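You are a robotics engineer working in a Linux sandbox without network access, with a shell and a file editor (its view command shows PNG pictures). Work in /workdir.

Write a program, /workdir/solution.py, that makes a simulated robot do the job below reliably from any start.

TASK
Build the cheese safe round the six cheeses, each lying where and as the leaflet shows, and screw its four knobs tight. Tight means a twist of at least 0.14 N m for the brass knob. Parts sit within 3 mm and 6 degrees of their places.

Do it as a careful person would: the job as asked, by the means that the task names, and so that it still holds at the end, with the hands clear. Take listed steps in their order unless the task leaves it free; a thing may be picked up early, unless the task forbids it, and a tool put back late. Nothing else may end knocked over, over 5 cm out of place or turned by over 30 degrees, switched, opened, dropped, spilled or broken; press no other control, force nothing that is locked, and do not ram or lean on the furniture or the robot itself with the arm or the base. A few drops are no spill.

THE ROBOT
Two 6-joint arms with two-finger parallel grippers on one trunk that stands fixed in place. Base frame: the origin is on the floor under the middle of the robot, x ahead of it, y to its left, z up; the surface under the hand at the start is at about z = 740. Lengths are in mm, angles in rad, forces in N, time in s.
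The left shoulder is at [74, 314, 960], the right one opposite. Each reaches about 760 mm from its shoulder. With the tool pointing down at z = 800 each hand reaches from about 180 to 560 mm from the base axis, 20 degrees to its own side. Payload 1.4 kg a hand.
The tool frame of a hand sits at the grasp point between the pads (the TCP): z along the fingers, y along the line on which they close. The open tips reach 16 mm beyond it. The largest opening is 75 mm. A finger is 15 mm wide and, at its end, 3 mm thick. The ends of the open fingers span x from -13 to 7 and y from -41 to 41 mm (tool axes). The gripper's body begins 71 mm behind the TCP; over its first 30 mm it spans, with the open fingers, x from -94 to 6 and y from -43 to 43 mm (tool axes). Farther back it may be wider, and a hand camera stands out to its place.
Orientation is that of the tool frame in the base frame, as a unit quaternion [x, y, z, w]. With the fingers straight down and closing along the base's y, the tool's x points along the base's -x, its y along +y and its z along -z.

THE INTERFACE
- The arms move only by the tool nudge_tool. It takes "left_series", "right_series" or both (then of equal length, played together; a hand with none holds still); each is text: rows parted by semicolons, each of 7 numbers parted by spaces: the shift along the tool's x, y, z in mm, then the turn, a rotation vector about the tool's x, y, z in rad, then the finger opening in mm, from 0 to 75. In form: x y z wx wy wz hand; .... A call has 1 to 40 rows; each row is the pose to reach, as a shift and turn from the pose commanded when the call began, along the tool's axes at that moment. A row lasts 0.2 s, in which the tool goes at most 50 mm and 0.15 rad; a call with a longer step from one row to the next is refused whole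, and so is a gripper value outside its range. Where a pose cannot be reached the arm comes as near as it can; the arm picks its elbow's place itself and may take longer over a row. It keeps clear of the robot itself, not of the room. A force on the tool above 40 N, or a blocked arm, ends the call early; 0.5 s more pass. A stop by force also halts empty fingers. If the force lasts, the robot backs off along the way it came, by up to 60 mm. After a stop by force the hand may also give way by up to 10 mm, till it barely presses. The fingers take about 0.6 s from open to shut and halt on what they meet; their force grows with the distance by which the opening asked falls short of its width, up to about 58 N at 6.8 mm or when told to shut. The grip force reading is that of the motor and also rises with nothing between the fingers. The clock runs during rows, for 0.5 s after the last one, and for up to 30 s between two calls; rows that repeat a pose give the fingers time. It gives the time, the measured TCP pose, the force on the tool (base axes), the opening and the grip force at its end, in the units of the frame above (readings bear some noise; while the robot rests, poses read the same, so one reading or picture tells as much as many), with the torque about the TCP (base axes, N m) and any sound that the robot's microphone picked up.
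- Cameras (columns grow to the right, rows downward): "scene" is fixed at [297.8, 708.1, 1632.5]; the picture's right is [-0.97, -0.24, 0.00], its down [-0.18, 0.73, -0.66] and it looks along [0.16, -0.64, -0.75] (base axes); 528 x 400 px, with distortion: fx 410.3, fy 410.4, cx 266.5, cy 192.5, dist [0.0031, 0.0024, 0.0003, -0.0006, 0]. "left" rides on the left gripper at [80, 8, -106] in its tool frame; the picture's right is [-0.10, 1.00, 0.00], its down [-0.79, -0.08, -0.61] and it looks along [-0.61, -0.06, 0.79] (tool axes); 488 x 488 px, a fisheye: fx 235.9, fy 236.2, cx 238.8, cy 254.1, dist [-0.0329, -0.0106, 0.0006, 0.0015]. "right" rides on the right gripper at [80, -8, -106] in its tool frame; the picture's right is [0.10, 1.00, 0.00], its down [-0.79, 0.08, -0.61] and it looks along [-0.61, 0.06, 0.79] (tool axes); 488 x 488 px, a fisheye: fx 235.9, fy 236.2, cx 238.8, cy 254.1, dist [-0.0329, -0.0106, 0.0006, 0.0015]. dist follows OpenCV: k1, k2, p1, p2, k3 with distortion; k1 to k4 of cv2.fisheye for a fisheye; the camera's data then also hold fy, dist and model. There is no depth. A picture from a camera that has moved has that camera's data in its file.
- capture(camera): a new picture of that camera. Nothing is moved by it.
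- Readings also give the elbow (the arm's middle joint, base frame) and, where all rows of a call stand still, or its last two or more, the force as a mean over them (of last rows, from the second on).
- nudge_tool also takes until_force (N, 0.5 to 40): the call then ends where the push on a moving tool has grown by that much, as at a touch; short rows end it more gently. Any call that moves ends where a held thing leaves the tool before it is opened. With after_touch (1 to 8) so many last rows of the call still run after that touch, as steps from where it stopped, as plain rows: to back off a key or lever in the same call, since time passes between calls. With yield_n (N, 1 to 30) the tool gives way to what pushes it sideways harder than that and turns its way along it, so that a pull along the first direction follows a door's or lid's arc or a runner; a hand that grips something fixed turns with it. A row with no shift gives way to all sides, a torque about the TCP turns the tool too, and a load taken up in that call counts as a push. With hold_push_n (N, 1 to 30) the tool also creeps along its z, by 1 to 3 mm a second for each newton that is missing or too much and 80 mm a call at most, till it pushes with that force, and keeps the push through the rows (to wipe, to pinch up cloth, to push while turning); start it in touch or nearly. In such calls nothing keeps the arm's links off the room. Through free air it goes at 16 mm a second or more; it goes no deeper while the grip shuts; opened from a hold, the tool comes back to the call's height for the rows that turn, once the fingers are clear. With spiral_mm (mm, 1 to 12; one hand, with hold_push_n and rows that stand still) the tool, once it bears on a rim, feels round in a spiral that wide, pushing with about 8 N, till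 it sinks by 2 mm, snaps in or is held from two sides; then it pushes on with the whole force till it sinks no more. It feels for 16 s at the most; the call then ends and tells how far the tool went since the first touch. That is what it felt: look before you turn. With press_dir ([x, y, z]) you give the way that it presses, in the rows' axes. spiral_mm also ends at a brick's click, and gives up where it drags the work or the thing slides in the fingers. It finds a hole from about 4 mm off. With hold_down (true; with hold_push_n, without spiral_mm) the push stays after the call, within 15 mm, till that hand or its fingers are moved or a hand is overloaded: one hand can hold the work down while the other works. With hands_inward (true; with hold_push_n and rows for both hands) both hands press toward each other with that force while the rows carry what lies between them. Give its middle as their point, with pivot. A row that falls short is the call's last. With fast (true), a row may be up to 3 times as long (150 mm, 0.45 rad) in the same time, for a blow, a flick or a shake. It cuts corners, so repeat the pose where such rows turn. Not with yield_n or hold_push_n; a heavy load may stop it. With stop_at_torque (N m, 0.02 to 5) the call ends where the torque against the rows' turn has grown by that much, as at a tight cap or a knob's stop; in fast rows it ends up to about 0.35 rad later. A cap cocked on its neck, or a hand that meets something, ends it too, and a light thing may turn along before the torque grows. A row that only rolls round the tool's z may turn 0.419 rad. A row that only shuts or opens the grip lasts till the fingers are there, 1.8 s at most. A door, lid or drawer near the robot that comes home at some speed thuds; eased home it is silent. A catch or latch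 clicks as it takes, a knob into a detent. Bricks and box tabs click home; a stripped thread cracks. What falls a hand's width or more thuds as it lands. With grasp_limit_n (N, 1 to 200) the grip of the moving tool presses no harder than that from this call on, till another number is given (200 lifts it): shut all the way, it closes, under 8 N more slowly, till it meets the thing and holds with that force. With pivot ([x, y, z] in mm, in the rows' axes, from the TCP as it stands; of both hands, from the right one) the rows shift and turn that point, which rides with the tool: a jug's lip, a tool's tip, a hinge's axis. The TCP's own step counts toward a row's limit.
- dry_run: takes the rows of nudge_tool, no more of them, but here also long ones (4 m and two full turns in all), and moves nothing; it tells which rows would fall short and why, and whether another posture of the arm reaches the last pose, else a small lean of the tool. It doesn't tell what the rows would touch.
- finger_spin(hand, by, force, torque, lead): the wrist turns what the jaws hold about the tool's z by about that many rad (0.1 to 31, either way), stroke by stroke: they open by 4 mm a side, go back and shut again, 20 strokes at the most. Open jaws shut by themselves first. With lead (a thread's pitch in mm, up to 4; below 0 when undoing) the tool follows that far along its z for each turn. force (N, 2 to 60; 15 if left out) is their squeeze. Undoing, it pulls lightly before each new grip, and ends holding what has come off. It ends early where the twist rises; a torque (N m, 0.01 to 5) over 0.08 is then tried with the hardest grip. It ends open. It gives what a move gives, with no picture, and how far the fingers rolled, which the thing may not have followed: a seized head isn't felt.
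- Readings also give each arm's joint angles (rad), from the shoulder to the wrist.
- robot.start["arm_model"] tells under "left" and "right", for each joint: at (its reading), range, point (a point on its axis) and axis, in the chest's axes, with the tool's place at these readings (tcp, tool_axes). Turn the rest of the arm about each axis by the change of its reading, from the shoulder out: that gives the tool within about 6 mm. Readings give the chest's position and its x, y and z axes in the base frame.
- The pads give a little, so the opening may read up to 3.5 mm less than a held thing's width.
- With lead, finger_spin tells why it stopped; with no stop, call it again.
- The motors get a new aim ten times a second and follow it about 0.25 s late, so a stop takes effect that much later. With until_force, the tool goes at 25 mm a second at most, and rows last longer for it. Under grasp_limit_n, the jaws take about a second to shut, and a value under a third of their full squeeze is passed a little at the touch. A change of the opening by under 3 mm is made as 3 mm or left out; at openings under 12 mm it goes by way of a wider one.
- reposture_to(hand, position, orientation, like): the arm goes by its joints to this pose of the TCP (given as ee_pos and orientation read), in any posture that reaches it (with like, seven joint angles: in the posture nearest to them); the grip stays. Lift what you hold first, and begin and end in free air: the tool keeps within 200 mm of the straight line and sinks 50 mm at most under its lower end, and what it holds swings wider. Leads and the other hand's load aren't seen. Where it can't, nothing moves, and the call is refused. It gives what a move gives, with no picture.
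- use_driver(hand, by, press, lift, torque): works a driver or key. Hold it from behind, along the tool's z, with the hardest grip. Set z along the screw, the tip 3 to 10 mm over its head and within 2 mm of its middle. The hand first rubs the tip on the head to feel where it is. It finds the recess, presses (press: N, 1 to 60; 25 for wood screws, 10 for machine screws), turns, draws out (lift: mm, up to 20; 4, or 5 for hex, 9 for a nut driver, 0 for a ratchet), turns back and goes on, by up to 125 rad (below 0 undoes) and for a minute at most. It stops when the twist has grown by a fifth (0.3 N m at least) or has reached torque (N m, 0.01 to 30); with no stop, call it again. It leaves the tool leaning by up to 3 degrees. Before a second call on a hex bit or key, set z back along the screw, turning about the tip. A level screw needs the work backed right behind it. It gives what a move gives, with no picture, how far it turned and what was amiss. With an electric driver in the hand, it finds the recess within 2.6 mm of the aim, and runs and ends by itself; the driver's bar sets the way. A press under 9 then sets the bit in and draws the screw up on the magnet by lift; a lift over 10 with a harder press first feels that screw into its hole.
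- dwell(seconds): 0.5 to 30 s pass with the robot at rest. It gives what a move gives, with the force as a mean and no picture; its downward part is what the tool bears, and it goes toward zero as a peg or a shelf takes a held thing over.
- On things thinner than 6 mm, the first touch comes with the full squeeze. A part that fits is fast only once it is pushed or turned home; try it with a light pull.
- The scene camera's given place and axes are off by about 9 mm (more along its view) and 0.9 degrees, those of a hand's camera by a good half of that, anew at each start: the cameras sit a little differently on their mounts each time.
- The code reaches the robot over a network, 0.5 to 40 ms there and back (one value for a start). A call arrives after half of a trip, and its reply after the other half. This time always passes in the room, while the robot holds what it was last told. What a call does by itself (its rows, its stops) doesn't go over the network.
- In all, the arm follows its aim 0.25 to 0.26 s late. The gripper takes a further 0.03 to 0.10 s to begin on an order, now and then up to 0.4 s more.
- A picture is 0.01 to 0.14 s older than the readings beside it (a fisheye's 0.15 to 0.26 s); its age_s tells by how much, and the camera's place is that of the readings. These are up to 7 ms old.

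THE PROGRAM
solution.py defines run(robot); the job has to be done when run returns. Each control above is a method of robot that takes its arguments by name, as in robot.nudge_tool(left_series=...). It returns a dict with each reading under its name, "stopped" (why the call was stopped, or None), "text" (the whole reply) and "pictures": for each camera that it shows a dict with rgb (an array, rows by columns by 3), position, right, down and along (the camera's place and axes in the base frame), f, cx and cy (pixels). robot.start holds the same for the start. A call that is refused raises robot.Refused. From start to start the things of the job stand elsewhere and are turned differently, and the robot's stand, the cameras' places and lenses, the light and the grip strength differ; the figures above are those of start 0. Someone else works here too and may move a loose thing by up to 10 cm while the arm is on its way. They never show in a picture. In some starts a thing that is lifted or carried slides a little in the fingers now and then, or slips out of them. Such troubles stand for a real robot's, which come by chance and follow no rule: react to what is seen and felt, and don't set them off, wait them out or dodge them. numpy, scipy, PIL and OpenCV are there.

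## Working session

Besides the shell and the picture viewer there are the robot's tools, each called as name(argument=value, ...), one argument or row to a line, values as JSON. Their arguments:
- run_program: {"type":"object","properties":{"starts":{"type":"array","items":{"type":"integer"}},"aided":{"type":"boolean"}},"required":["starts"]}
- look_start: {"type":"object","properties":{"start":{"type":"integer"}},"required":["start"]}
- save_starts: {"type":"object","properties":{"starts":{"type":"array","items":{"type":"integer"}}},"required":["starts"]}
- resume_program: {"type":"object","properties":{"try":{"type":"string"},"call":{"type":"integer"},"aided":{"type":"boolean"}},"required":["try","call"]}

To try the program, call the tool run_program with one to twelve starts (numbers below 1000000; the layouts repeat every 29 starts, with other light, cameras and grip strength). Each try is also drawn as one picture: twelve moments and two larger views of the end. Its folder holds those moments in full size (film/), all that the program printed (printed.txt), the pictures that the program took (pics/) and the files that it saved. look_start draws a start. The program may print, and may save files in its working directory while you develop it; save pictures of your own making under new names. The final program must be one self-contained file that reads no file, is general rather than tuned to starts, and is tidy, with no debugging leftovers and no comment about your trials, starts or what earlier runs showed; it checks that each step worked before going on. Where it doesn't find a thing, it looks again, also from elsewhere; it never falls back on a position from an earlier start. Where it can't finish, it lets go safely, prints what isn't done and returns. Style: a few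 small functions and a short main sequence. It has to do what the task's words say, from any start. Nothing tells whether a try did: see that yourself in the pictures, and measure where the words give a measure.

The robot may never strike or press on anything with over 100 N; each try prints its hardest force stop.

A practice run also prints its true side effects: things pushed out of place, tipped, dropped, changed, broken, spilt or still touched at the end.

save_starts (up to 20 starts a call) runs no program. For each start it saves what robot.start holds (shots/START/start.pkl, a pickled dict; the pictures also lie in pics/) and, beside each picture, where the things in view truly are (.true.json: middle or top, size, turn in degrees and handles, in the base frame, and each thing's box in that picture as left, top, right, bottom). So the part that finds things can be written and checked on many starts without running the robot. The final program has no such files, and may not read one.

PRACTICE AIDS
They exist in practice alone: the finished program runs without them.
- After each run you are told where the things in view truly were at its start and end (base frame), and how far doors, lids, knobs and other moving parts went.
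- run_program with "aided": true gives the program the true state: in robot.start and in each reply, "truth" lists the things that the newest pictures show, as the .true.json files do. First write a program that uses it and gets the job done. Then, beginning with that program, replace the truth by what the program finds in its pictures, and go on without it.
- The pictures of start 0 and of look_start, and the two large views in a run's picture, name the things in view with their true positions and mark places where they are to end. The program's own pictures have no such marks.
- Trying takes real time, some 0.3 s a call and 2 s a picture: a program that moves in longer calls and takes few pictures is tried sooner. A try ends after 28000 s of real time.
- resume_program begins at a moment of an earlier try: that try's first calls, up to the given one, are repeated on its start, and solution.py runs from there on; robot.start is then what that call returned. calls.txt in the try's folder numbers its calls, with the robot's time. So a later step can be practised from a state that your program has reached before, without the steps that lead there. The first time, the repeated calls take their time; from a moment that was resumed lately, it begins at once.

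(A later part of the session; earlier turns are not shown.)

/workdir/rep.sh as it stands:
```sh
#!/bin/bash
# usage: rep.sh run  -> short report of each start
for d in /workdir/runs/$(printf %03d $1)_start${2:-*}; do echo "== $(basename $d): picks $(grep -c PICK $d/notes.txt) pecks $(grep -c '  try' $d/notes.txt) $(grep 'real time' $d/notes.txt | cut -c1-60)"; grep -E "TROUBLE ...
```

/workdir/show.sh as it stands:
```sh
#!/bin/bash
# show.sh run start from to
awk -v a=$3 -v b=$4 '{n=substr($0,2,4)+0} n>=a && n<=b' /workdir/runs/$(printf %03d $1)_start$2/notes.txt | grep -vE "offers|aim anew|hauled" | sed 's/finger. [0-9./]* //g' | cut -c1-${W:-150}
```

run_program(
  starts=[116,132,133,136,139,140,141,142,143,144,119,121],
  aided=true,
)

```text
start 116: the program ran to its end; ended at 2409 s after 1284 calls; force stops 0; side effects: none; picture: runs/051_start116/film.png
truly, at the start (base frame, mm): marble base middle [688.0, 15.0, 752.0], turned 176.0 degrees; grooved post middle [494.0, 318.0, 820.0], turned 89.0 degrees; grooved post middle [493.0, 268.0, 820.0], turned 89.0 degrees; grooved post middle [492.0, 218.0, 820.0], turned 89.0 degrees; grooved post middle [492.0, 168.0, 820.0], turned 89.0 degrees; short gauze panel middle [573.0, 240.0, 800.0], turned -90.0 degrees; short gauze panel middle [611.0, 240.0, 800.0], turned -90.0 degrees; long gauze panel middle [649.0, 240.0, 800.0], turned -90.0 degrees; long gauze panel middle [687.0, 240.0, 800.0], turned -90.0 degrees; slatted shelf middle [450.0, -453.0, 768.0], turned -79.0 degrees; wooden roof middle [652.0, -372.0, 758.0], turned -86.0 degrees; round white cheese middle [382.0, 12.0, 757.0], turned 42.0 degrees; pyramid cheese middle [488.0, -164.0, 759.0], turned -23.0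 degrees; round yellow cheese middle [667.0, -190.0, 753.0], turned 17.0 degrees; heart cheese middle [461.0, -298.0, 752.0], turned -179.0 degrees; log cheese middle [486.0, -50.0, 754.0], turned 41.0 degrees
truly, at the end (base frame, mm): marble base middle [442.0, -38.0, 752.0], turned 92.0 degrees; grooved post middle [521.0, -134.0, 822.0], turned 89.0 degrees; grooved post middle [363.0, 59.0, 822.0], turned -91.0 degrees; grooved post middle [371.0, -141.0, 822.0], turned -1.0 degrees; grooved post middle [513.0, 66.0, 822.0], turned 178.0 degrees; short gauze panel middle [437.0, 63.0, 818.0], turned 3.0 degrees; short gauze panel middle [446.0, -138.0, 818.0], turned 3.0 degrees; long gauze panel middle [367.0, -40.0, 818.0], turned -87.0 degrees; long gauze panel middle [517.0, -34.0, 818.0], turned -87.0 degrees; slatted shelf middle [442.0, -36.0, 792.0], turned 93.0 degrees; wooden roof middle [442.0, -38.0, 892.0], turned -88.0 degrees; round white cheese middle [439.0, 15.0, 781.0], turned -16.0 degrees; round yellow cheese middle [444.0, -89.0, 777.0], turned 138.0 degrees; square cheese middle [445.0, -89.0, 832.0], turned 1.0 degrees; brass knob middle [513.0, 66.0, 895.0], turned -122.0 degrees; brass knob middle [363.0, 59.0, 895.0], turned -121.0 degrees

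start 132: the program ran to its end; ended at 2095 s after 1125 calls; force stops 0; side effects: none; picture: runs/051_start132/film.png
truly, at the start (base frame, mm): marble base middle [562.0, -52.0, 752.0], turned -171.0 degrees; grooved post middle [364.0, 344.0, 820.0], turned 86.0 degrees; grooved post middle [361.0, 294.0, 820.0], turned 86.0 degrees; grooved post middle [358.0, 244.0, 820.0], turned 86.0 degrees; grooved post middle [355.0, 194.0, 820.0], turned 86.0 degrees; short gauze panel middle [512.0, 254.0, 800.0], turned -60.0 degrees; short gauze panel middle [545.0, 273.0, 800.0], turned -60.0 degrees; long gauze panel middle [578.0, 292.0, 800.0], turned -60.0 degrees; long gauze panel middle [611.0, 311.0, 800.0], turned -60.0 degrees; slatted shelf middle [339.0, -445.0, 768.0], turned -72.0 degrees; wooden roof middle [539.0, -383.0, 758.0], turned -94.0 degrees; round white cheese middle [357.0, -188.0, 757.0], turned -88.0 degrees; pyramid cheese middle [339.0, 54.0, 759.0], turned -49.0 degrees; round yellow cheese middle [373.0, -118.0, 753.0], turned 15.0 degrees; heart cheese middle [370.0, -272.0, 752.0], turned -73.0 degrees; log cheese middle [430.0, 103.0, 754.0], turned -102.0 degrees
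truly, at the end (base frame, mm): marble base middle [418.0, -2.0, 752.0], turned -173.0 degrees; grooved post middle [309.0, 59.0, 822.0], turned -86.0 degrees; grooved post middle [329.0, -89.0, 822.0], turned 4.0 degrees; grooved post middle [527.0, -63.0, 822.0], turned 94.0 degrees; short gauze panel middle [319.0, -15.0, 818.0], turned -82.0 degrees; short gauze panel middle [517.0, 11.0, 818.0], turned -82.0 degrees; long gauze panel middle [428.0, -77.0, 818.0], turned 8.0 degrees; slatted shelf middle [418.0, -1.0, 792.0], turned 8.0 degrees; wooden roof middle [418.0, -2.0, 892.0], turned 7.0 degrees; pyramid cheese middle [418.0, 1.0, 783.0], turned -82.0 degrees; round yellow cheese middle [469.0, 5.0, 777.0], turned -68.0 degrees; brass knob middle [527.0, -63.0, 895.0], turned 132.0 degrees; brass knob middle [507.0, 85.0, 895.0], turned 154.0 degrees; brass knob middle [309.0, 59.0, 895.0], turned -18.0 degrees; brass knob middle [329.0, -89.0, 895.0], turned 163.0 degrees; post holder middle [360.0, 269.0, 751.0], turned -93.0 degrees

start 133: the program ran to its end; ended at 2280 s after 1149 calls; force stops 0; side effects: none; picture: runs/051_start133/film.png
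truly, at the start (base frame, mm): marble base middle [534.0, -32.0, 752.0], turned -92.0 degrees; grooved post middle [375.0, 410.0, 820.0], turned 90.0 degrees; grooved post middle [375.0, 360.0, 820.0], turned 90.0 degrees; grooved post middle [375.0, 310.0, 820.0], turned 90.0 degrees; grooved post middle [375.0, 260.0, 820.0], turned 90.0 degrees; short gauze panel middle [483.0, 263.0, 800.0], turned -92.0 degrees; short gauze panel middle [521.0, 261.0, 800.0], turned -92.0 degrees; long gauze panel middle [559.0, 260.0, 800.0], turned -92.0 degrees; long gauze panel middle [597.0, 258.0, 800.0], turned -92.0 degrees; slatted shelf middle [330.0, -318.0, 768.0], turned -82.0 degrees; wooden roof middle [517.0, -298.0, 758.0], turned -88.0 degrees; round white cheese middle [279.0, 280.0, 757.0], turned 4.0 degrees; pyramid cheese middle [330.0, -153.0, 759.0], turned 29.0 degrees; round yellow cheese middle [268.0, 51.0, 753.0], turned -115.0 degrees; heart cheese middle [324.0, -61.0, 752.0], turned 180.0 degrees; log cheese middle [701.0, 96.0, 754.0], turned -47.0 degrees
truly, at the end (base frame, mm): marble base middle [345.0, 18.0, 752.0], turned -89.0 degrees; grooved post middle [268.0, 117.0, 822.0], turned -92.0 degrees; grooved post middle [422.0, -80.0, 823.0], turned 87.0 degrees; grooved post middle [272.0, -84.0, 822.0], turned -2.0 degrees; short gauze panel middle [346.0, -82.0, 818.0], turned 2.0 degrees; long gauze panel middle [270.0, 17.0, 818.0], turned -89.0 degrees; slatted shelf middle [344.0, 18.0, 792.0], turned 92.0 degrees; wooden roof middle [344.0, 19.0, 892.0], turned -89.0 degrees; brass knob middle [272.0, -84.0, 895.0], turned -65.0 degrees; brass knob middle [268.0, 117.0, 895.0], turned 60.0 degrees; brass knob middle [422.0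, -80.0, 895.0], turned 103.0 degrees; brass knob middle [417.0, 120.0, 895.0], turned 71.0 degrees; post holder middle [375.0, 335.0, 751.0], turned -90.0 degrees; panel holder middle [522.0, 261.0, 750.0], turned -74.0 degrees

start 136: the program ran to its end; ended at 2269 s after 1218 calls; force stops 0; side effects: none; picture: runs/051_start136/film.png
truly, at the start (base frame, mm): marble base middle [604.0, -155.0, 752.0], turned -90.0 degrees; grooved post middle [496.0, 273.0, 820.0], turned 75.0 degrees; grooved post middle [483.0, 224.0, 820.0], turned 75.0 degrees; grooved post middle [470.0, 176.0, 820.0], turned 75.0 degrees; grooved post middle [457.0, 128.0, 820.0], turned 75.0 degrees; short gauze panel middle [627.0, 139.0, 800.0], turned -65.0 degrees; short gauze panel middle [662.0, 155.0, 800.0], turned -65.0 degrees; long gauze panel middle [696.0, 171.0, 800.0], turned -65.0 degrees; long gauze panel middle [730.0, 187.0, 800.0], turned -65.0 degrees; slatted shelf middle [413.0, -534.0, 768.0], turned -88.0 degrees; wooden roof middle [616.0, -439.0, 758.0], turned 87.0 degrees; round white cheese middle [381.0, 16.0, 757.0], turned 102.0 degrees; pyramid cheese middle [466.0, -396.0, 759.0], turned 26.0 degrees; round yellow cheese middle [747.0, -212.0, 753.0], turned 28.0 degrees; heart cheese middle [335.0, -300.0, 752.0], turned -51.0 degrees; log cheese middle [483.0, 26.0, 754.0], turned -82.0 degrees
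truly, at the end (base frame, mm): marble base middle [450.0, -66.0, 752.0], turned -92.0 degrees; grooved post middle [378.0, 37.0, 822.0], turned -95.0 degrees; grooved post middle [372.0, -163.0, 822.0], turned -5.0 degrees; grooved post middle [521.0, -168.0, 822.0], turned 84.0 degrees; short gauze panel middle [446.0, -165.0, 818.0], turned -2.0 degrees; long gauze panel middle [375.0, -63.0, 818.0], turned -92.0 degrees; long gauze panel middle [525.0, -68.0, 818.0], turned -92.0 degrees; slatted shelf middle [450.0, -66.0, 792.0], turned 88.0 degrees; wooden roof middle [450.0, -65.0, 892.0], turned 88.0 degrees; round white cheese middle [448.0, -119.0, 781.0], turned -9.0 degrees; heart cheese middle [449.0, -119.0, 832.0], turned 87.0 degrees; brass knob middle [378.0, 37.0, 895.0], turned -131.0 degrees; brass knob middle [528.0, 32.0, 895.0], turned 57.0 degrees; brass knob middle [521.0, -168.0, 895.0], turned -105.0 degrees; brass knob middle [372.0, -163.0, 895.0], turned 56.0 degrees; post holder middle [476.0, 200.0, 751.0], turned -105.0 degrees

start 139: the program ran to its end; ended at 2419 s after 1300 calls; force stops 0; side effects: none; picture: runs/051_start139/film.png
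truly, at the start (base frame, mm): marble base middle [664.0, -109.0, 752.0], turned -97.0 degrees; grooved post middle [473.0, 201.0, 820.0], turned 92.0 degrees; grooved post middle [475.0, 151.0, 820.0], turned 92.0 degrees; grooved post middle [477.0, 101.0, 820.0], turned 92.0 degrees; grooved post middle [479.0, 51.0, 820.0], turned 92.0 degrees; short gauze panel middle [598.0, 170.0, 800.0], turned -86.0 degrees; short gauze panel middle [636.0, 173.0, 800.0], turned -86.0 degrees; long gauze panel middle [674.0, 175.0, 800.0], turned -86.0 degrees; long gauze panel middle [712.0, 178.0, 800.0], turned -86.0 degrees; slatted shelf middle [411.0, -531.0, 768.0], turned -93.0 degrees; wooden roof middle [627.0, -532.0, 758.0], turned -107.0 degrees; round white cheese middle [458.0, -209.0, 757.0], turned -129.0 degrees; pyramid cheese middle [518.0, -312.0, 759.0], turned 131.0 degrees; round yellow cheese middle [380.0, -32.0, 753.0], turned 33.0 degrees; heart cheese middle [374.0, -354.0, 752.0], turned 115.0 degrees; log cheese middle [482.0, -32.0, 754.0], turned -63.0 degrees
truly, at the end (base frame, mm): marble base middle [442.0, -148.0, 752.0], turned -90.0 degrees; grooved post middle [368.0, -48.0, 822.0], turned -94.0 degrees; grooved post middle [366.0, -248.0, 822.0], turned -4.0 degrees; grooved post middle [516.0, -249.0, 822.0], turned 86.0 degrees; grooved post middle [518.0, -49.0, 822.0], turned 178.0 degrees; short gauze panel middle [443.0, -48.0, 818.0], turned 0.0 degrees; short gauze panel middle [441.0, -248.0, 818.0], turned 0.0 degrees; long gauze panel middle [367.0, -147.0, 818.0], turned -90.0 degrees; long gauze panel middle [517.0, -149.0, 818.0], turned 90.0 degrees; slatted shelf middle [442.0, -148.0, 792.0], turned 90.0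 degrees; wooden roof middle [443.0, -147.0, 892.0], turned -90.0 degrees; round white cheese middle [441.0, -201.0, 781.0], turned -3.0 degrees; round yellow cheese middle [443.0, -98.0, 777.0], turned 36.0 degrees; brass knob middle [518.0, -49.0, 895.0], turned 121.0 degrees; brass knob middle [366.0, -248.0, 895.0], turned 116.0 degrees; brass knob middle [516.0, -249.0, 895.0], turned -18.0 degrees

start 140: the program ran to its end; ended at 2067 s after 1093 calls; force stops 0; side effects: none; picture: runs/051_start140/film.png
truly, at the start (base frame, mm): marble base middle [629.0, 14.0, 752.0], turned 93.0 degrees; grooved post middle [446.0, 435.0, 820.0], turned 94.0 degrees; grooved post middle [450.0, 386.0, 820.0], turned 94.0 degrees; grooved post middle [453.0, 336.0, 820.0], turned 94.0 degrees; grooved post middle [457.0, 286.0, 820.0], turned 94.0 degrees; short gauze panel middle [567.0, 287.0, 800.0], turned -76.0 degrees; short gauze panel middle [604.0, 297.0, 800.0], turned -76.0 degrees; long gauze panel middle [641.0, 306.0, 800.0], turned -76.0 degrees; long gauze panel middle [678.0, 315.0, 800.0], turned -76.0 degrees; slatted shelf middle [400.0, -353.0, 768.0], turned 91.0 degrees; wooden roof middle [594.0, -318.0, 758.0], turned -94.0 degrees; round white cheese middle [348.0, 121.0, 757.0], turned -36.0 degrees; pyramid cheese middle [400.0, -129.0, 759.0], turned -140.0 degrees; round yellow cheese middle [430.0, 133.0, 753.0], turned -42.0 degrees; heart cheese middle [318.0, -57.0, 752.0], turned -92.0 degrees; log cheese middle [336.0, 288.0, 754.0], turned 176.0 degrees
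truly, at the end (base frame, mm): marble base middle [396.0, 34.0, 752.0], turned 89.0 degrees; grooved post middle [469.0, -66.0, 822.0], turned 87.0 degrees; grooved post middle [320.0, -65.0, 822.0], turned -4.0 degrees; short gauze panel middle [394.0, -66.0, 818.0], turned 0.0 degrees; slatted shelf middle [395.0, 35.0, 792.0], turned -90.0 degrees; wooden roof middle [396.0, 35.0, 892.0], turned -91.0 degrees; round white cheese middle [395.0, -18.0, 781.0], turned 178.0 degrees; brass knob middle [472.0, 133.0, 895.0], turned -144.0 degrees; brass knob middle [469.0, -66.0, 895.0], turned 90.0 degrees; brass knob middle [320.0, -65.0, 895.0], turned 113.0 degrees; brass knob middle [322.0, 135.0, 895.0], turned -130.0 degrees; post holder middle [452.0, 361.0, 751.0], turned -86.0 degrees

start 141: the program ran to its end; ended at 2191 s after 1115 calls; force stops 0; side effects: none; picture: runs/051_start141/film.png
truly, at the start (base frame, mm): marble base middle [652.0, -15.0, 752.0], turned 87.0 degrees; grooved post middle [380.0, 302.0, 820.0], turned 97.0 degrees; grooved post middle [386.0, 253.0, 820.0], turned 97.0 degrees; grooved post middle [392.0, 203.0, 820.0], turned 97.0 degrees; grooved post middle [398.0, 153.0, 820.0], turned 97.0 degrees; short gauze panel middle [516.0, 263.0, 800.0], turned -95.0 degrees; short gauze panel middle [553.0, 260.0, 800.0], turned -95.0 degrees; long gauze panel middle [591.0, 257.0, 800.0], turned -95.0 degrees; long gauze panel middle [629.0, 254.0, 800.0], turned -95.0 degrees; slatted shelf middle [406.0, -490.0, 768.0], turned 95.0 degrees; wooden roof middle [536.0, -258.0, 758.0], turned -3.0 degrees; round white cheese middle [280.0, 151.0, 757.0], turned -131.0 degrees; pyramid cheese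 middle [342.0, -151.0, 759.0], turned -69.0 degrees; round yellow cheese middle [379.0, 28.0, 753.0], turned -13.0 degrees; heart cheese middle [376.0, -65.0, 752.0], turned -8.0 degrees; log cheese middle [464.0, -61.0, 754.0], turned 157.0 degrees
truly, at the end (base frame, mm): marble base middle [369.0, -23.0, 752.0], turned 91.0 degrees; grooved post middle [293.0, 77.0, 822.0], turned -93.0 degrees; grooved post middle [295.0, -123.0, 823.0], turned -3.0 degrees; grooved post middle [445.0, -121.0, 823.0], turned 88.0 degrees; short gauze panel middle [370.0, -123.0, 818.0], turned -179.0 degrees; long gauze panel middle [444.0, -21.0, 818.0], turned 91.0 degrees; long gauze panel middle [294.0, -23.0, 818.0], turned 91.0 degrees; slatted shelf middle [369.0, -23.0, 792.0], turned -90.0 degrees; wooden roof middle [370.0, -22.0, 892.0], turned 91.0 degrees; round white cheese middle [370.0, -73.0, 781.0], turned -128.0 degrees; heart cheese middle [369.0, -75.0, 832.0], turned 91.0 degrees; brass knob middle [445.0, -121.0, 895.0], turned 42.0 degrees; brass knob middle [295.0, -123.0, 895.0], turned 68.0 degrees; brass knob middle [443.0, 78.0, 895.0], turned -44.0 degrees; brass knob middle [293.0, 77.0, 895.0], turned -54.0 degrees; post holder middle [389.0, 228.0, 751.0], turned -83.0 degrees

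start 142: the program ran to its end; ended at 2708 s after 1309 calls; force stops 0; side effects: none; picture: runs/051_start142/film.png
truly, at the start (base frame, mm): marble base middle [559.0, -53.0, 752.0], turned 6.0 degrees; grooved post middle [400.0, 369.0, 820.0], turned 83.0 degrees; grooved post middle [394.0, 320.0, 820.0], turned 83.0 degrees; grooved post middle [388.0, 270.0, 820.0], turned 83.0 degrees; grooved post middle [382.0, 220.0, 820.0], turned 83.0 degrees; short gauze panel middle [496.0, 271.0, 800.0], turned -107.0 degrees; short gauze panel middle [532.0, 261.0, 800.0], turned -107.0 degrees; long gauze panel middle [568.0, 250.0, 800.0], turned -107.0 degrees; long gauze panel middle [605.0, 239.0, 800.0], turned -107.0 degrees; slatted shelf middle [381.0, -467.0, 768.0], turned -83.0 degrees; wooden roof middle [561.0, -374.0, 758.0], turned -92.0 degrees; round white cheese middle [306.0, 240.0, 757.0], turned 177.0 degrees; pyramid cheese middle [367.0, 29.0, 759.0], turned 12.0 degrees; round yellow cheese middle [306.0, -76.0, 753.0], turned 0.0 degrees; heart cheese middle [312.0, -312.0, 752.0], turned -143.0 degrees; log cheese middle [292.0, 319.0, 754.0], turned -153.0 degrees
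truly, at the end (base frame, mm): marble base middle [377.0, -6.0, 752.0], turned 3.0 degrees; grooved post middle [281.0, -86.0, 823.0], turned -1.0 degrees; grooved post middle [273.0, 64.0, 823.0], turned -90.0 degrees; grooved post middle [428.0, 155.0, 761.0], turned -80.0 degrees; grooved post middle [480.0, -76.0, 823.0], turned 93.0 degrees; short gauze panel middle [277.0, -11.0, 818.0], turned 94.0 degrees; short gauze panel middle [477.0, 15.0, 818.0], turned 93.0 degrees; long gauze panel middle [380.0, -81.0, 818.0], turned -177.0 degrees; slatted shelf middle [376.0, -6.0, 792.0], turned 3.0 degrees; wooden roof middle [377.0, -8.0, 892.0], turned 3.0 degrees; brass knob middle [273.0, 64.0, 895.0], turned 162.0 degrees; brass knob middle [281.0, -86.0, 895.0], turned -138.0 degrees; brass knob middle [480.0, -76.0, 895.0], turned 32.0 degrees; brass knob middle [778.0, 93.0, 751.0], turned -126.0 degrees; post holder middle [390.0, 295.0, 751.0], turned -98.0 degrees; panel holder middle [551.0, 261.0, 750.0], turned -123.0 degrees

start 143: the program ran to its end; ended at 1452 s after 854 calls; force stops 0; side effects: safe knob is still touched; picture: runs/051_start143/film.png
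truly, at the start (base frame, mm): marble base middle [506.0, -176.0, 752.0], turned 178.0 degrees; grooved post middle [433.0, 289.0, 820.0], turned 69.0 degrees; grooved post middle [415.0, 242.0, 820.0], turned 69.0 degrees; grooved post middle [397.0, 195.0, 820.0], turned 69.0 degrees; grooved post middle [379.0, 149.0, 820.0], turned 69.0 degrees; short gauze panel middle [521.0, 69.0, 800.0], turned -87.0 degrees; short gauze panel middle [559.0, 71.0, 800.0], turned -87.0 degrees; long gauze panel middle [596.0, 73.0, 800.0], turned -87.0 degrees; long gauze panel middle [634.0, 75.0, 800.0], turned -87.0 degrees; slatted shelf middle [313.0, -531.0, 768.0], turned -91.0 degrees; wooden roof middle [510.0, -484.0, 758.0], turned -94.0 degrees; round white cheese middle [441.0, -24.0, 757.0], turned -153.0 degrees; pyramid cheese middle [317.0, -264.0, 759.0], turned 143.0 degrees; round yellow cheese middle [249.0, -350.0, 753.0], turned -37.0 degrees; heart cheese middle [342.0, -362.0, 752.0], turned -85.0 degrees; log cheese middle [340.0, 60.0, 754.0], turned -95.0 degrees
truly, at the end (base frame, mm): marble base middle [395.0, -98.0, 752.0], turned 121.0 degrees; grooved post middle [278.0, -52.0, 822.0], turned -59.0 degrees; grooved post middle [511.0, -146.0, 822.0], turned 121.0 degrees; grooved post middle [407.0, 26.0, 822.0], turned -149.0 degrees; grooved post middle [382.0, -223.0, 822.0], turned 32.0 degrees; short gauze panel middle [446.0, -185.0, 818.0], turned -149.0 degrees; short gauze panel middle [342.0, -13.0, 818.0], turned 31.0 degrees; long gauze panel middle [459.0, -60.0, 818.0], turned -59.0 degrees; long gauze panel middle [330.0, -137.0, 818.0], turned -59.0 degrees; slatted shelf middle [395.0, -99.0, 792.0], turned -59.0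 degrees; wooden roof middle [395.0, -99.0, 892.0], turned -58.0 degrees; round white cheese middle [367.0, -54.0, 781.0], turned -158.0 degrees; pyramid cheese middle [393.0, -99.0, 783.0], turned 121.0 degrees; round yellow cheese middle [422.0, -143.0, 777.0], turned -32.0 degrees; heart cheese middle [368.0, -53.0, 832.0], turned -58.0 degrees; log cheese middle [394.0, -99.0, 834.0], turned -59.0 degrees

start 144: the program ran to its end; ended at 2169 s after 1147 calls; force stops 0; side effects: none; picture: runs/051_start144/film.png
truly, at the start (base frame, mm): marble base middle [622.0, -30.0, 752.0], turned -95.0 degrees; grooved post middle [486.0, 379.0, 820.0], turned 93.0 degrees; grooved post middle [489.0, 330.0, 820.0], turned 93.0 degrees; grooved post middle [491.0, 280.0, 820.0], turned 93.0 degrees; grooved post middle [494.0, 230.0, 820.0], turned 93.0 degrees; short gauze panel middle [626.0, 283.0, 800.0], turned -116.0 degrees; short gauze panel middle [660.0, 266.0, 800.0], turned -116.0 degrees; long gauze panel middle [695.0, 249.0, 800.0], turned -116.0 degrees; long gauze panel middle [729.0, 233.0, 800.0], turned -116.0 degrees; slatted shelf middle [439.0, -441.0, 768.0], turned -93.0 degrees; wooden roof middle [621.0, -397.0, 758.0], turned 87.0 degrees; round white cheese middle [456.0, -155.0, 757.0], turned 102.0 degrees; pyramid cheese middle [545.0, -208.0, 759.0], turned -16.0 degrees; round yellow cheese middle [448.0, -20.0, 753.0], turned 5.0 degrees; heart cheese middle [475.0, -295.0, 752.0], turned 19.0 degrees; log cheese middle [469.0, 146.0, 754.0], turned -6.0 degrees
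truly, at the end (base frame, mm): marble base middle [443.0, 31.0, 752.0], turned -90.0 degrees; grooved post middle [517.0, -69.0, 822.0], turned 86.0 degrees; grooved post middle [367.0, -68.0, 822.0], turned -4.0 degrees; short gauze panel middle [442.0, -69.0, 818.0], turned 180.0 degrees; long gauze panel middle [518.0, 30.0, 818.0], turned 90.0 degrees; slatted shelf middle [443.0, 31.0, 792.0], turned 89.0 degrees; wooden roof middle [442.0, 31.0, 892.0], turned 90.0 degrees; round white cheese middle [443.0, -21.0, 781.0], turned 155.0 degrees; brass knob middle [517.0, -69.0, 895.0], turned -113.0 degrees; brass knob middle [369.0, 132.0, 895.0], turned -99.0 degrees; brass knob middle [519.0, 130.0, 895.0], turned -177.0 degrees; brass knob middle [367.0, -68.0, 895.0], turned -104.0 degrees; post holder middle [490.0, 305.0, 751.0], turned -87.0 degrees

start 119: the program ran to its end; ended at 2235 s after 1189 calls; force stops 0; side effects: none; picture: runs/051_start119/film.png
truly, at the start (base frame, mm): marble base middle [638.0, -130.0, 752.0], turned -96.0 degrees; grooved post middle [490.0, 291.0, 820.0], turned 93.0 degrees; grooved post middle [493.0, 241.0, 820.0], turned 93.0 degrees; grooved post middle [496.0, 191.0, 820.0], turned 93.0 degrees; grooved post middle [499.0, 141.0, 820.0], turned 93.0 degrees; short gauze panel middle [604.0, 169.0, 800.0], turned -106.0 degrees; short gauze panel middle [641.0, 158.0, 800.0], turned -106.0 degrees; long gauze panel middle [677.0, 148.0, 800.0], turned -106.0 degrees; long gauze panel middle [714.0, 138.0, 800.0], turned -106.0 degrees; slatted shelf middle [381.0, -524.0, 768.0], turned -94.0 degrees; wooden roof middle [558.0, -453.0, 758.0], turned -89.0 degrees; round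 white cheese middle [473.0, -145.0, 757.0], turned -133.0 degrees; pyramid cheese middle [415.0, -353.0, 759.0], turned -98.0 degrees; round yellow cheese middle [373.0, -46.0, 753.0], turned 14.0 degrees; heart cheese middle [344.0, -380.0, 752.0], turned 5.0 degrees; log cheese middle [341.0, 325.0, 754.0], turned -20.0 degrees
truly, at the end (base frame, mm): marble base middle [399.0, -43.0, 752.0], turned -90.0 degrees; grooved post middle [324.0, 58.0, 823.0], turned -94.0 degrees; grooved post middle [323.0, -142.0, 822.0], turned -3.0 degrees; grooved post middle [474.0, 57.0, 822.0], turned 177.0 degrees; grooved post middle [473.0, -143.0, 822.0], turned 86.0 degrees; short gauze panel middle [398.0, -142.0, 818.0], turned 0.0 degrees; short gauze panel middle [399.0, 57.0, 818.0], turned 0.0 degrees; long gauze panel middle [474.0, -43.0, 818.0], turned -90.0 degrees; long gauze panel middle [324.0, -42.0, 818.0], turned -90.0 degrees; slatted shelf middle [398.0, -42.0, 792.0], turned 90.0 degrees; wooden roof middle [398.0, -43.0, 892.0], turned -90.0 degrees; round white cheese middle [398.0, -95.0, 781.0], turned -49.0 degrees; round yellow cheese middle [398.0, 9.0, 777.0], turned -19.0 degrees; heart cheese middle [397.0, -94.0, 832.0], turned 90.0 degrees; brass knob middle [473.0, -143.0, 895.0], turned -7.0 degrees; brass knob middle [474.0, 57.0, 895.0], turned -49.0 degrees

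start 121: the program ran to its end; ended at 2296 s after 1163 calls; force stops 0; side effects: none; picture: runs/051_start121/film.png
truly, at the start (base frame, mm): marble base middle [611.0, 11.0, 752.0], turned -173.0 degrees; grooved post middle [327.0, 410.0, 820.0], turned 92.0 degrees; grooved post middle [329.0, 360.0, 820.0], turned 92.0 degrees; grooved post middle [331.0, 310.0, 820.0], turned 92.0 degrees; grooved post middle [333.0, 260.0, 820.0], turned 92.0 degrees; short gauze panel middle [550.0, 313.0, 800.0], turned -94.0 degrees; short gauze panel middle [588.0, 311.0, 800.0], turned -94.0 degrees; long gauze panel middle [626.0, 309.0, 800.0], turned -94.0 degrees; long gauze panel middle [664.0, 306.0, 800.0], turned -94.0 degrees; slatted shelf middle [328.0, -374.0, 768.0], turned -92.0 degrees; wooden roof middle [522.0, -396.0, 758.0], turned -98.0 degrees; round white cheese middle [293.0, 51.0, 757.0], turned -46.0 degrees; pyramid cheese middle [362.0, -236.0, 759.0], turned -39.0 degrees; round yellow cheese middle [552.0, -198.0, 753.0], turned -53.0 degrees; heart cheese middle [442.0, -185.0, 752.0], turned 78.0 degrees; log cheese middle [313.0, -53.0, 754.0], turned 52.0 degrees
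truly, at the end (base frame, mm): marble base middle [367.0, 32.0, 752.0], turned 178.0 degrees; grooved post middle [266.0, -40.0, 822.0], turned -5.0 degrees; grooved post middle [270.0, 110.0, 822.0], turned -95.0 degrees; grooved post middle [465.0, -46.0, 822.0], turned 85.0 degrees; short gauze panel middle [268.0, 35.0, 818.0], turned 89.0 degrees; long gauze panel middle [365.0, -43.0, 818.0], turned 179.0 degrees; wooden roof middle [366.0, 32.0, 892.0], turned -2.0 degrees; brass knob middle [469.0, 104.0, 895.0], turned 7.0 degrees; brass knob middle [270.0, 110.0, 895.0], turned 86.0 degrees; brass knob middle [266.0, -40.0, 895.0], turned -96.0 degrees; brass knob middle [465.0, -46.0, 895.0], turned -105.0 degrees; post holder middle [330.0, 335.0, 751.0], turned -88.0 degrees; panel holder middle [578.0, 326.0, 750.0], turned -111.0 degrees
```

```bash
cd /workdir; N=14 W=150 ./rep.sh 51
```

```text
== 051_start116: picks 27 pecks 15 [1284  2410] real time 4512.64 cpu 337.8 MB 326
[ 260   567] !! None ["right hand out of reach, approached as far as the arm can: row 6 (row 6: the arm would meet the robot's body; short by 3.0 mm a
[ 262   568] PRINT The base stopped short: a pose was out of reach
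[1283  2403] ALL DONE
== 051_start119: picks 25 pecks 14 [1189  2235] real time 4281.37 cpu 301.33 MB 332
[ 140   272] !! None ["left hand out of reach, approached as far as the arm can: row 6 (row 6: the arm would meet the robot's body; short by 3.0 mm an
[ 142   273] PRINT The base stopped short: a pose was out of reach
[ 542   969] TROUBLE a finger missed its hole in the panel rack
[1188  2228] ALL DONE
== 051_start121: picks 29 pecks 15 [1163  2296] real time 4519.03 cpu 396.41 MB 325
[  51   127] TROUBLE the square is not where it should be
[  55   135] SEARCH square [397.  62. 740.]  [341.8 143.3 740.   -0.   -0.1  49.6] 0.09
[  61   156] SEARCH square [342. 143. 752.] close [341.9 143.3 740.1  -0.1  -0.   49.1] 0.12
[  70   180] !! stopped in row 11 (left hand): the held thing left the tool
[  71   181] TROUBLE stopped in row 11 (left hand): the held thing left the tool
[  76   190] SEARCH log [406.  78. 740.]  [398.   77.1 752.8  64.5  56.7 -81. ] 77.19
[  87   240] SEARCH log [396.  63. 756.] close [394.8  66.9 739.8   0.    0.   82.8] 0.05
[ 349   710] !! stopped in row 16 (left hand): the held thing left the tool
[ 350   711] trouble stopped in row 16 (left hand): the held thing left the tool
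[ 351   712] TROUBLE stopped in row 16 (left hand): the held thing left the tool
[ 355   719] SEARCH log [408. 232. 740.]  [409.5 265.  752.8  35.9  71.2 -45.1] 77.2
[ 365   766] SEARCH log [418. 254. 756.] close [417.2 254.6 739.8  -0.    0.  126. ] 0.02
[1162  2290] ALL DONE
== 051_start132: picks 26 pecks 20 [1125  2095] real time 4332.58 cpu 292.32 MB 255
[ 172   336] !! stopped in row 6 (right hand): the held thing left the tool
[ 174   337] PRINT The base stopped short: stopped in row 6 (right hand): the held thing left the tool
[ 660  1125] trouble the roof sticks on its way down
[1124  2086] ALL DONE
== 051_start133: picks 27 pecks 14 [1149  2280] real time 4143.44 cpu 290.64 MB 326
[  27    51] MISSING ['knob']
[  31    89] SEARCH knob [ 270. -100.  740.]  [425.6 304.7 740.1   0.   -0.   -0.6] 0.01
[  38   104] SEARCH knob [426. 305. 751.] close
[  43   116] SEARCH knob [ 480. -100.  740.]  [423.6 294.2 740.2  -0.    0.    0.2] 0.03
[  50   129] SEARCH knob [424. 294. 751.] close
[  55   142] SEARCH knob [270. 150. 740.]  [419.9 292.5 740.1  -0.    0.   -1.4] 0.03
[  62   156] SEARCH knob [420. 293. 751.] close
[  67   171] SEARCH knob [ 270. -350.  740.] 
[  72   185] SEARCH knob [480. 150. 740.]  [425.  299.9 740.1  -0.    0.    2.4] 0.03
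[  78   192] SEARCH knob [425. 300. 751.] close [424.4 304.8 740.1  -0.    0.   -1.7] 0.04
[1148  2271] ALL DONE
== 051_start136: picks 30 pecks 17 [1218  2269] real time 4351.45 cpu 278.15 MB 346
[ 158   307] !! None ["left hand out of reach, approached as far as the arm can: row 5 (row 5: the arm would meet the robot's body; short by 8.0 mm an
[ 160   308] PRINT The base stopped short: a pose was out of reach
[ 197   389] !! stopped in row 8 (right hand): the held thing left the tool
[ 198   389] trouble stopped in row 8 (right hand): the held thing left the tool
[ 199   390] TROUBLE stopped in row 8 (right hand): the held thing left the tool
[ 203   398] SEARCH white [ 422. -290.  740.]  [ 419.9 -302.2  740.    -0.    -0.     4.1] 0.05
[ 209   419] SEARCH white [ 420. -302.  757.] close [ 419.  -302.4  740.2   -0.    -0.     0.3] 0.03
[ 216   438] !! stopped in row 5 (right hand): the held thing left the tool
[ 217   439] TROUBLE stopped in row 5 (right hand): the held thing left the tool
[ 222   448] SEARCH white [ 419. -304.  740.]  [ 423.1 -308.   740.    -0.    -0.    -1. ] 0.05
[ 228   470] SEARCH white [ 423. -308.  757.] close [ 422.1 -308.7  740.1   -0.     0.    -4.2] 0.02
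[ 767  1295] !! stopped in row 5 (right hand): the held thing left the tool
[ 768  1296] TROUBLE stopped in row 5 (right hand): the held thing left the tool
[ 773  1304] SEARCH roof [ 610. -439.  740.]  [ 600.3 -436.8  740.     0.1    0.    86.9] 0.06
== 051_start139: picks 31 pecks 16 [1300  2419] real time 4427.92 cpu 301.34 MB 332
[ 196   413] !! None ["left hand out of reach, approached as far as the arm can: row 6 (row 6: the arm would meet the robot's body; short by 5.0 mm an
[ 198   414] PRINT The base stopped short: a pose was out of reach
[ 813  1373] trouble the long sticks on its way down
[ 838  1409] trouble the long sticks on its way down
[ 840  1416] TROUBLE the long sticks on its way down
[1299  2412] ALL DONE
== 051_start140: picks 25 pecks 17 [1093  2067] real time 4150.59 cpu 296.3 MB 355
[1092  2060] ALL DONE
== 051_start141: picks 27 pecks 15 [1115  2191] real time 4061.37 cpu 268.22 MB 340
[  94   196] !! stopped in row 5 (right hand): the held thing left the tool
[  95   197] TROUBLE stopped in row 5 (right hand): the held thing left the tool
[ 100   204] SEARCH log [461. -62. 740.]  [462.  -61.3 736.6   0.4  -2.  156.4] 1.46
[ 110   248] SEARCH log [462. -62. 751.] close [460.2 -63.6 740.    0.    0.  155.6] 0.04
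[ 792  1376] !! stopped in row 5 (left hand): the held thing left the tool
[ 793  1377] TROUBLE stopped in row 5 (left hand): the held thing left the tool
[ 798  1386] SEARCH knob [307. 428. 740.]  [304.6 428.4 740.1   0.    0.    0.7] 0.02
[ 804  1408] SEARCH knob [305. 428. 751.] close [304.5 428.8 740.3  -0.1  -0.    1.7] 0.07
[1114  2184] ALL DONE
== 051_start142: picks 29 pecks 18 [1309  2708] real time 4964.8 cpu 369.99 MB 334
[  96   216] !! stopped in row 20 (left hand): the held thing left the tool
[  97   217] TROUBLE stopped in row 20 (left hand): the held thing left the tool
[ 102   225] SEARCH knob [362. 476. 740.]  [ 428.3  510.2  751.1  116.    21.1 -116.1] 89.95
[ 108   245] SEARCH knob [418. 506. 751.] close [ 430.2  510.1  751.2  115.7   21.4 -116. ] 89.84
[ 116   266] !! stopped in row 15 (left hand): the held thing left the tool
[ 117   266] TROUBLE stopped in row 15 (left hand): the held thing left the tool
[ 122   275] SEARCH knob [390. 480. 740.]  [393.  480.4 751.1  89.9  53.1 -89.9] 89.96
[ 128   296] SEARCH knob [388. 471. 751.] close [394.3 480.9 751.2  90.2  52.6 -90.5] 89.82
[ 149   339] SEARCH knob [361. 483. 740.]  [359.7 486.1 740.1  -0.    0.   -1.6] 0.04
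[ 155   360] SEARCH knob [360. 486. 751.] close [360.2 485.3 740.2  -0.    0.    0.3] 0.03
[ 213   463] !! None ["right hand out of reach, approached as far as the arm can: row 1 (row 1: the arm can't take that pose from this posture; short 
[ 214   464] TROUBLE a pose was out of reach
[ 348   732] TROUBLE the log is not where it should be
[ 352   745] SEARCH log [289. 320. 740.]  [281.5 267.1 739.9   0.   -0.   25.5] 0.03
== 051_start143: picks 27 pecks 13 [ 854  1452] real time 2649.79 cpu 272.41 MB 347
[ 270   517] TROUBLE the heart is not where it should be
[ 274   525] SEARCH heart [ 338. -364.  740.]  [ 294.  -279.4  740.     0.    -0.1  -87. ] 0.05
[ 280   547] SEARCH heart [ 294. -279.  752.] close [ 294.1 -279.1  740.1    0.1   -0.   -86.7] 0.07
[ 837  1400] trouble the knob has slid too far in the fingers
[ 841  1408] trouble the knob has slid too far in the fingers
[ 842  1410] TROUBLE the knob has slid too far in the fingers
[ 845  1419] TROUBLE the knob has slid too far in the fingers
[ 846  1420] TROUBLE there is no place to set down the knob
[ 847  1424] TROUBLE there is no place to set down the knob
[ 848  1428] TROUBLE there is no place to set down the knob
[ 849  1432] TROUBLE there is no place to set down the knob
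[ 850  1436] TROUBLE there is no place to set down the knob
[ 851  1440] TROUBLE there is no place to set down the knob
[ 851  1440] NOT DONE a step failed time and again
== 051_start144: picks 27 pecks 16 [1147  2169] real time 4282.27 cpu 275.72 MB 350
[  36    98] !! stopped in row 5 (left hand): the held thing left the tool
[  37    99] TROUBLE stopped in row 5 (left hand): the held thing left the tool
[  43   114] SEARCH yellow [442. -20. 740.]  [439.5 -15.4 739.9   0.   -0.    2.7] 0.03
[  49   133] SEARCH yellow [439. -15. 753.] close [439.3 -15.7 740.   -0.   -0.   -0.1] 0.03
[ 181   382] !! None ["left hand out of reach, approached as far as the arm can: row 6 (row 6: the arm would meet the robot's body; short by 4.0 mm an
[ 183   384] PRINT The base stopped short: a pose was out of reach
[ 246   510] TROUBLE the yellow is not where it should be
[ 250   516] SEARCH yellow [532. 480. 740.]  [472.3 511.7 739.9  -0.   -0.   -1.5] 0.03
[ 256   535] SEARCH yellow [472. 512. 753.] close [472.1 511.5 739.9  -0.    0.   -3.2] 0.03
[1146  2164] ALL DONE
```

```bash
cd /workdir && N=70 W=150 ./rep.sh 51 142 | tail -56; W=175 ./show.sh 51 143 826 852
```

```text
== 051_start142: picks 29 pecks 18 [1309  2708] real time 4964.8 cpu 369.99 MB 334
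[  96   216] !! stopped in row 20 (left hand): the held thing left the tool
[  97   217] TROUBLE stopped in row 20 (left hand): the held thing left the tool
[ 102   225] SEARCH knob [362. 476. 740.]  [ 428.3  510.2  751.1  116.    21.1 -116.1] 89.95
[ 108   245] SEARCH knob [418. 506. 751.] close [ 430.2  510.1  751.2  115.7   21.4 -116. ] 89.84
[ 116   266] !! stopped in row 15 (left hand): the held thing left the tool
[ 117   266] TROUBLE stopped in row 15 (left hand): the held thing left the tool
[ 122   275] SEARCH knob [390. 480. 740.]  [393.  480.4 751.1  89.9  53.1 -89.9] 89.96
[ 128   296] SEARCH knob [388. 471. 751.] close [394.3 480.9 751.2  90.2  52.6 -90.5] 89.82
[ 149   339] SEARCH knob [361. 483. 740.]  [359.7 486.1 740.1  -0.    0.   -1.6] 0.04
[ 155   360] SEARCH knob [360. 486. 751.] close [360.2 485.3 740.2  -0.    0.    0.3] 0.03
[ 213   463] !! None ["right hand out of reach, approached as far as the arm can: row 1 (row 1: the arm can't take that pose from this posture; short 
[ 214   464] TROUBLE a pose was out of reach
[ 348   732] TROUBLE the log is not where it should be
[ 352   745] SEARCH log [289. 320. 740.]  [281.5 267.1 739.9   0.   -0.   25.5] 0.03
[ 365   796] SEARCH log [281. 267. 754.] close [283.3 266.5 739.7   0.   -0.   25.9] 0.03
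[ 634  1227] trouble the short sticks on its way down
[1243  2510] TROUBLE a knob doesn't come tight
[1258  2552] TROUBLE the fingers missed a knob
[1266  2577] TROUBLE the fingers missed a knob
[1274  2601] TROUBLE the fingers missed a knob
[1282  2626] TROUBLE the fingers missed a knob
[1290  2651] TROUBLE the fingers missed a knob
[1298  2675] TROUBLE the fingers missed a knob
[1306  2700] TROUBLE the fingers missed a knob
[1306  2700] NOT DONE a step failed time and again
[ 829  1392]   try 1.3 0.0 [ 0.5  0.6  9.6 -0.5  0.4  0.1]
[ 830  1394]      step [ 0.08 -0.11  2.52] [1.01 0.67 0.34]
[ 831  1395]      step [ 0.95 -0.23  1.99] [ 0.09  0.85 -1.15]
[ 832  1396]      step [2.52 0.15 0.26] [-2.06  0.61 -1.42]
[ 833  1397]      step [ 3.51  0.03 -0.49] [-3.05  0.72 -2.68]
[ 834  1398]      step [ 4.18  1.33 -1.84] [-3.73 -0.59 -3.34]
[ 835  1399]      step [ 5.08  1.31 -3.12] [-4.63 -0.57 -4.06]
[ 836  1400]      step [ 6.36  1.7  -4.76] [-5.92 -0.96 -4.43]
[ 837  1400]   see right 0.40: knob 0.52/36 WIDE7 0.25 
[ 837  1400]   see right 0.68: base 0.77/88 roof 0.62/188 post 0.80/68 post 0.55/16 knob 0.31/10 post 0.09/10 long 0.83/68  
[ 837  1400] trouble the knob has slid too far in the fingers
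[ 841  1408]   see right 0.39: knob 0.51/34 WIDE6 0.27 
[ 841  1408]   see right 0.67: base 0.70/109 roof 0.67/233 post 0.60/65 post 0.66/15 post 0.66/72 long 0.72/78  
[ 841  1408] trouble the knob has slid too far in the fingers
[ 842  1410] TROUBLE the knob has slid too far in the fingers
[ 843  1411] PUT DOWN knob [ 498.4 -274.1  749.4   33.1  -55.7  -24.8]
[ 845  1419]   see right 0.62: knob 0.76/35 WIDE1 0.33 
[ 845  1419] TROUBLE the knob has slid too far in the fingers
[ 846  1420] TROUBLE there is no place to set down the knob
[ 847  1424] TROUBLE there is no place to set down the knob
[ 848  1428] TROUBLE there is no place to set down the knob
[ 849  1432] TROUBLE there is no place to set down the knob
[ 850  1436] TROUBLE there is no place to set down the knob
[ 851  1440] TROUBLE there is no place to set down the knob
[ 851  1440] NOT DONE a step failed time and again
[ 851  1440] CHECKPOINT failed
```

```bash
cd /workdir && W=165 ./show.sh 51 143 795 829; grep -n "post\b\|PICK\|inspected\|trouble\|TROUBLE" runs/051_start142/notes.txt | grep -n "PICK\|inspected\|rouble\|ROUBLE" | sed -n 18,60p | cut -c1-150
```

```text
[ 795  1351]   grip 20.6 40.1 [-0.6  -0.06 -0.24]
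[ 798  1354]   see right 0.57: knob 0.62/34  
[ 798  1354]   in hand [-0.05 -0.04 -0.07 -0.13  0.93  0.25] lag [0.06 0.45 2.27] 20.6 40.6
[ 800  1358]   see right 0.66: knob 0.72/33  
[ 800  1358]   see right 0.76: base 0.73/112 roof 0.80/235 post 0.71/80 post 0.47/15 knob 0.71/18 post 0.68/76 long 0.88/68  
[ 800  1358]   over [-2.6  0.2 22.  -0.3  0.4  0.2]
[ 802  1360]   see right 0.62: knob 0.68/31  
[ 802  1360]   see right 0.75: base 0.75/112 roof 0.77/227 post 0.77/69 post 0.51/15 knob 0.66/15 post 0.62/66 long 0.86/68  
[ 805  1364]   try 0 0 [ 0.2 -0.   8.9  0.1 -0.3  0.2]
[ 806  1366]      step [ 0.4  -0.14  1.78] [1.43 0.04 0.33]
[ 807  1367]      step [0.7  0.44 1.  ] [ 0.9  -0.48 -0.9 ]
[ 808  1368]      step [1.32 0.19 0.55] [-0.11 -0.53 -2.45]
[ 809  1369]      step [ 2.81  0.64 -0.05] [-2.38 -1.14 -3.86]
[ 810  1370]      step [ 5.13  0.98 -1.37] [-4.67 -1.52 -4.55]
[ 811  1371]      step [ 6.74  1.91 -3.37] [-6.24 -2.51 -4.55]
[ 812  1372]      step [ 8.76  2.14 -5.5 ] [-8.24 -2.78 -4.44]
[ 813  1372]   see right 0.47: knob 0.52/30  
[ 813  1372]   see right 0.72: base 0.77/107 roof 0.74/206 post 0.74/75 post 0.63/16 knob 0.34/11 post 0.50/42 long 0.85/68  
[ 813  1372]    -> [ 7.6  7.6  1.1  2.3 -2.2  0.1] [-8.24 -2.78 -4.44]
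[ 817  1378]   try 0 0 [ 0.1 -0.8  9.7 -0.2  0.1 -0.2]
[ 818  1379]      step [ 0.07 -0.19  3.03] [ 1.1   0.6  -1.01]
[ 819  1380]      step [0.66 0.71 2.36] [ 0.47 -0.2  -2.34]
[ 820  1382]      step [3.24 0.43 1.29] [-2.51 -0.39 -3.28]
[ 821  1383]      step [ 6.2   1.67 -0.44] [-7.41 -1.93 -3.57]
[ 822  1384]      step [ 7.68  2.   -1.7 ] [-8.88 -2.31 -4.32]
[ 823  1385]      step [ 8.87  2.17 -3.05] [-10.07  -2.5   -4.98]
[ 824  1386]      step [ 9.4   2.15 -5.69] [-10.6   -2.49  -4.34]
[ 825  1386]   see right 0.41: knob 0.53/38 WIDE1 0.19 
[ 825  1386]   see right 0.71: base 0.73/107 roof 0.74/204 post 0.75/69 post 0.70/16 knob 0.25/8 post 0.38/41 long 0.83/68  
[ 825  1386]    -> [ 1.9  0.9  8.6 -3.3  4.3 -0.2] [-10.6   -2.49  -4.34]
[ 829  1392]   try 1.3 0.0 [ 0.5  0.6  9.6 -0.5  0.4  0.1]
19:213:[ 316   677]   inspected shelf [ -0.2   0.1 180. ] 0.31 0.83
20:215:[ 316   677] PICK heart 1.33 right tilt 9.99 w 50.0 [ 309.7 -312.9] 0.04 -> [322.3  -8.8 820.4  -0.   -0.    3.2] 0.26 9.96
21:233:[ 345   721] PICK log 3.43 left tilt 0.23 w 32 [289.3 319.9] 0.24 -> [ 374.1   -6.1  820.4    0.    -0.  -176.8] 0.26 0.01
22:235:[ 348   732] TROUBLE the log is not where it should be
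23:248:[ 370   821]   inspected shelf [  -0.4    0.5 -179.9] 0.74 0.8
24:249:[ 370   821]   inspected heart [-52.3   0.5  -0.3] 0.64 0.69
25:251:[ 370   821] PICK log 3.6 left tilt 20.0 w 32 [283.3 266.5] 0.0 -> [374.8  -6.3 820.3  -0.1  -0.1   3.2] 0.29 20.08
26:269:[ 398   865] PICK square 1.37 left tilt 20.19 w 46.0 [572.2 438.7] 0.2 -> [ 426.6   -3.3  820.4    0.2   -0.2 -176.8] 0.29 20.1
27:292:[ 426   916]   inspected heart [-52.5   0.1   0.1] 0.58 0.66
28:293:[ 426   916]   inspected log [-0.4  1.3 -0.1] 1.34 0.68
29:294:[ 426   916]   inspected square [ 50.1  -0.3 179. ] 1.96 0.73
30:296:[ 426   916] PICK post 2.35 right tilt 39.91 w 26.0 [380.  220.7] 0.14 -> [478.8 -75.6 764.6  -0.2  -0.   93.2] 0.29 39.9
38:323:[ 457   961] PICK post 1.47 left tilt 20.33 w 26.0 [385. 271.] 0.37 -> [ 470.6   74.2  764.4    0.1   -0.1 -176.8] 0.27 20.07
50:350:[ 488  1015] PICK post 1.59 left tilt 9.72 w 26.0 [397.8 368.5] 0.28 -> [279.3 -86.6 764.3  -0.1  -0.1   3.2] 0.27 10.06
62:377:[ 520  1059] PICK post 1.28 left tilt 19.6 w 26.0 [391.5 320.8] 0.42 -> [271.1  63.3 764.1  -0.   -0.1 -86.9] 0.28 20.09
74:404:[ 551  1105] PICK short 1.75 left tilt 19.91 w 8 [493.8 273.1] 0.58 -> [275.1 -11.6 764.2  -0.2   0.   93.1] 0.3 20.14
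81:433:[ 586  1158] PICK short 2.63 left tilt 39.96 w 8 [531.  262.5] 0.24 -> [474.8  -0.7 764.6  -0.2   0.   93.2] 0.33 40.16
89:479:[ 634  1227] trouble the short sticks on its way down
104:522:[ 666  1280]   inspected shelf [ -0.3  -0.  180. ] 0.33 0.73
105:523:[ 666  1280]   inspected heart [-52.6  -0.1   0. ] 0.73 0.65
106:524:[ 666  1280]   inspected log [-0.3  1.1 -0.1] 1.21 0.65
107:525:[ 666  1280]   inspected square [ 50.1  -0.7 179.3] 2.07 0.7
108:526:[ 666  1280]   inspected post [100.3 -75.4  90. ] 0.52 0.69
109:527:[ 666  1280]   inspected post [ 100.3   75.5 -179.7] 0.61 0.63
110:528:[ 666  1280]   inspected post [-99.8  75.8 -89.4] 0.89 0.68
111:529:[ 666  1280]   inspected post [-100.3  -75.3    0.7] 0.46 0.63
112:530:[ 666  1280]   inspected short [-100.8    3.    90.2] 3.07 0.78
113:531:[ 666  1280]   inspected short [100.2 -15.   90.1] 15.02 0.7
114:533:[ 666  1280] PICK short 2.17 left tilt 40.05 w 8 [475.8 -15.7] 0.42 -> [474.8  -0.7 764.5  -0.2   0.   93.1] 0.31 40.14
121:562:[ 704  1344] PICK long 2.65 left tilt 29.62 w 8 [565.6 251.9] 0.65 -> [ 370.8   68.7  764.2    0.2   -0.2 -176.9] 0.31 30.1
128:606:[ 758  1433] PICK long 2.64 left tilt 39.76 w 8 [597.  229.2] 0.37 -> [ 378.9  -81.1  764.5    0.1   -0.2 -176.9] 0.31 40.08
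137:643:[ 801  1500]   inspected long [  -2.    75.4 -179.9] 2.03 0.8
138:644:[ 801  1500]   inspected short [101.6  -1.1  90.2] 1.98 0.72
139:645:[ 801  1500]   inspected long [  -0.2  -75.  -180. ] 0.21 0.79
140:647:[ 801  1500] PICK roof 1.3 right tilt 19.92 w 23.0 [ 561.  -375.6] 0.11 -> [ 374.7   -5.9  874.4    0.1   -0.2 -176.9] 0.31 19.91
145:673:[ 833  1544] PICK knob 2.15 right tilt 20.04 w 22.0 [ 299.  -235.2] 0.05 -> [478.6 -75.3 890.7  -0.2   0.1 123.1] 0.31 19.99
151:700:[ 861  1581] PICK knob 1.56 left tilt 19.97 w 22.0 [360.4 485.5] 0.04 -> [ 470.5   74.4  890.3    0.1   -0.2 -146.9] 0.3 20.16
157:726:[ 887  1620] PICK knob 2.29 left tilt 19.94 w 22.0 [307.5 189.9] 0.09 -> [278.9 -86.1 890.4  -0.1  -0.1 -26.9] 0.31 20.09
159:753:[ 915  1658] PICK knob 1.59 left tilt 19.88 w 22.0 [288.7 451.3] 0.14 -> [ 270.8   63.6  890.     0.1   -0.2 -176.9] 0.31 20.15
172:874:[1243  2510] TROUBLE a knob doesn't come tight
174:880:[1258  2552] TROUBLE the fingers missed a knob
176:884:[1266  2577] TROUBLE the fingers missed a knob
178:888:[1274  2601] TROUBLE the fingers missed a knob
```

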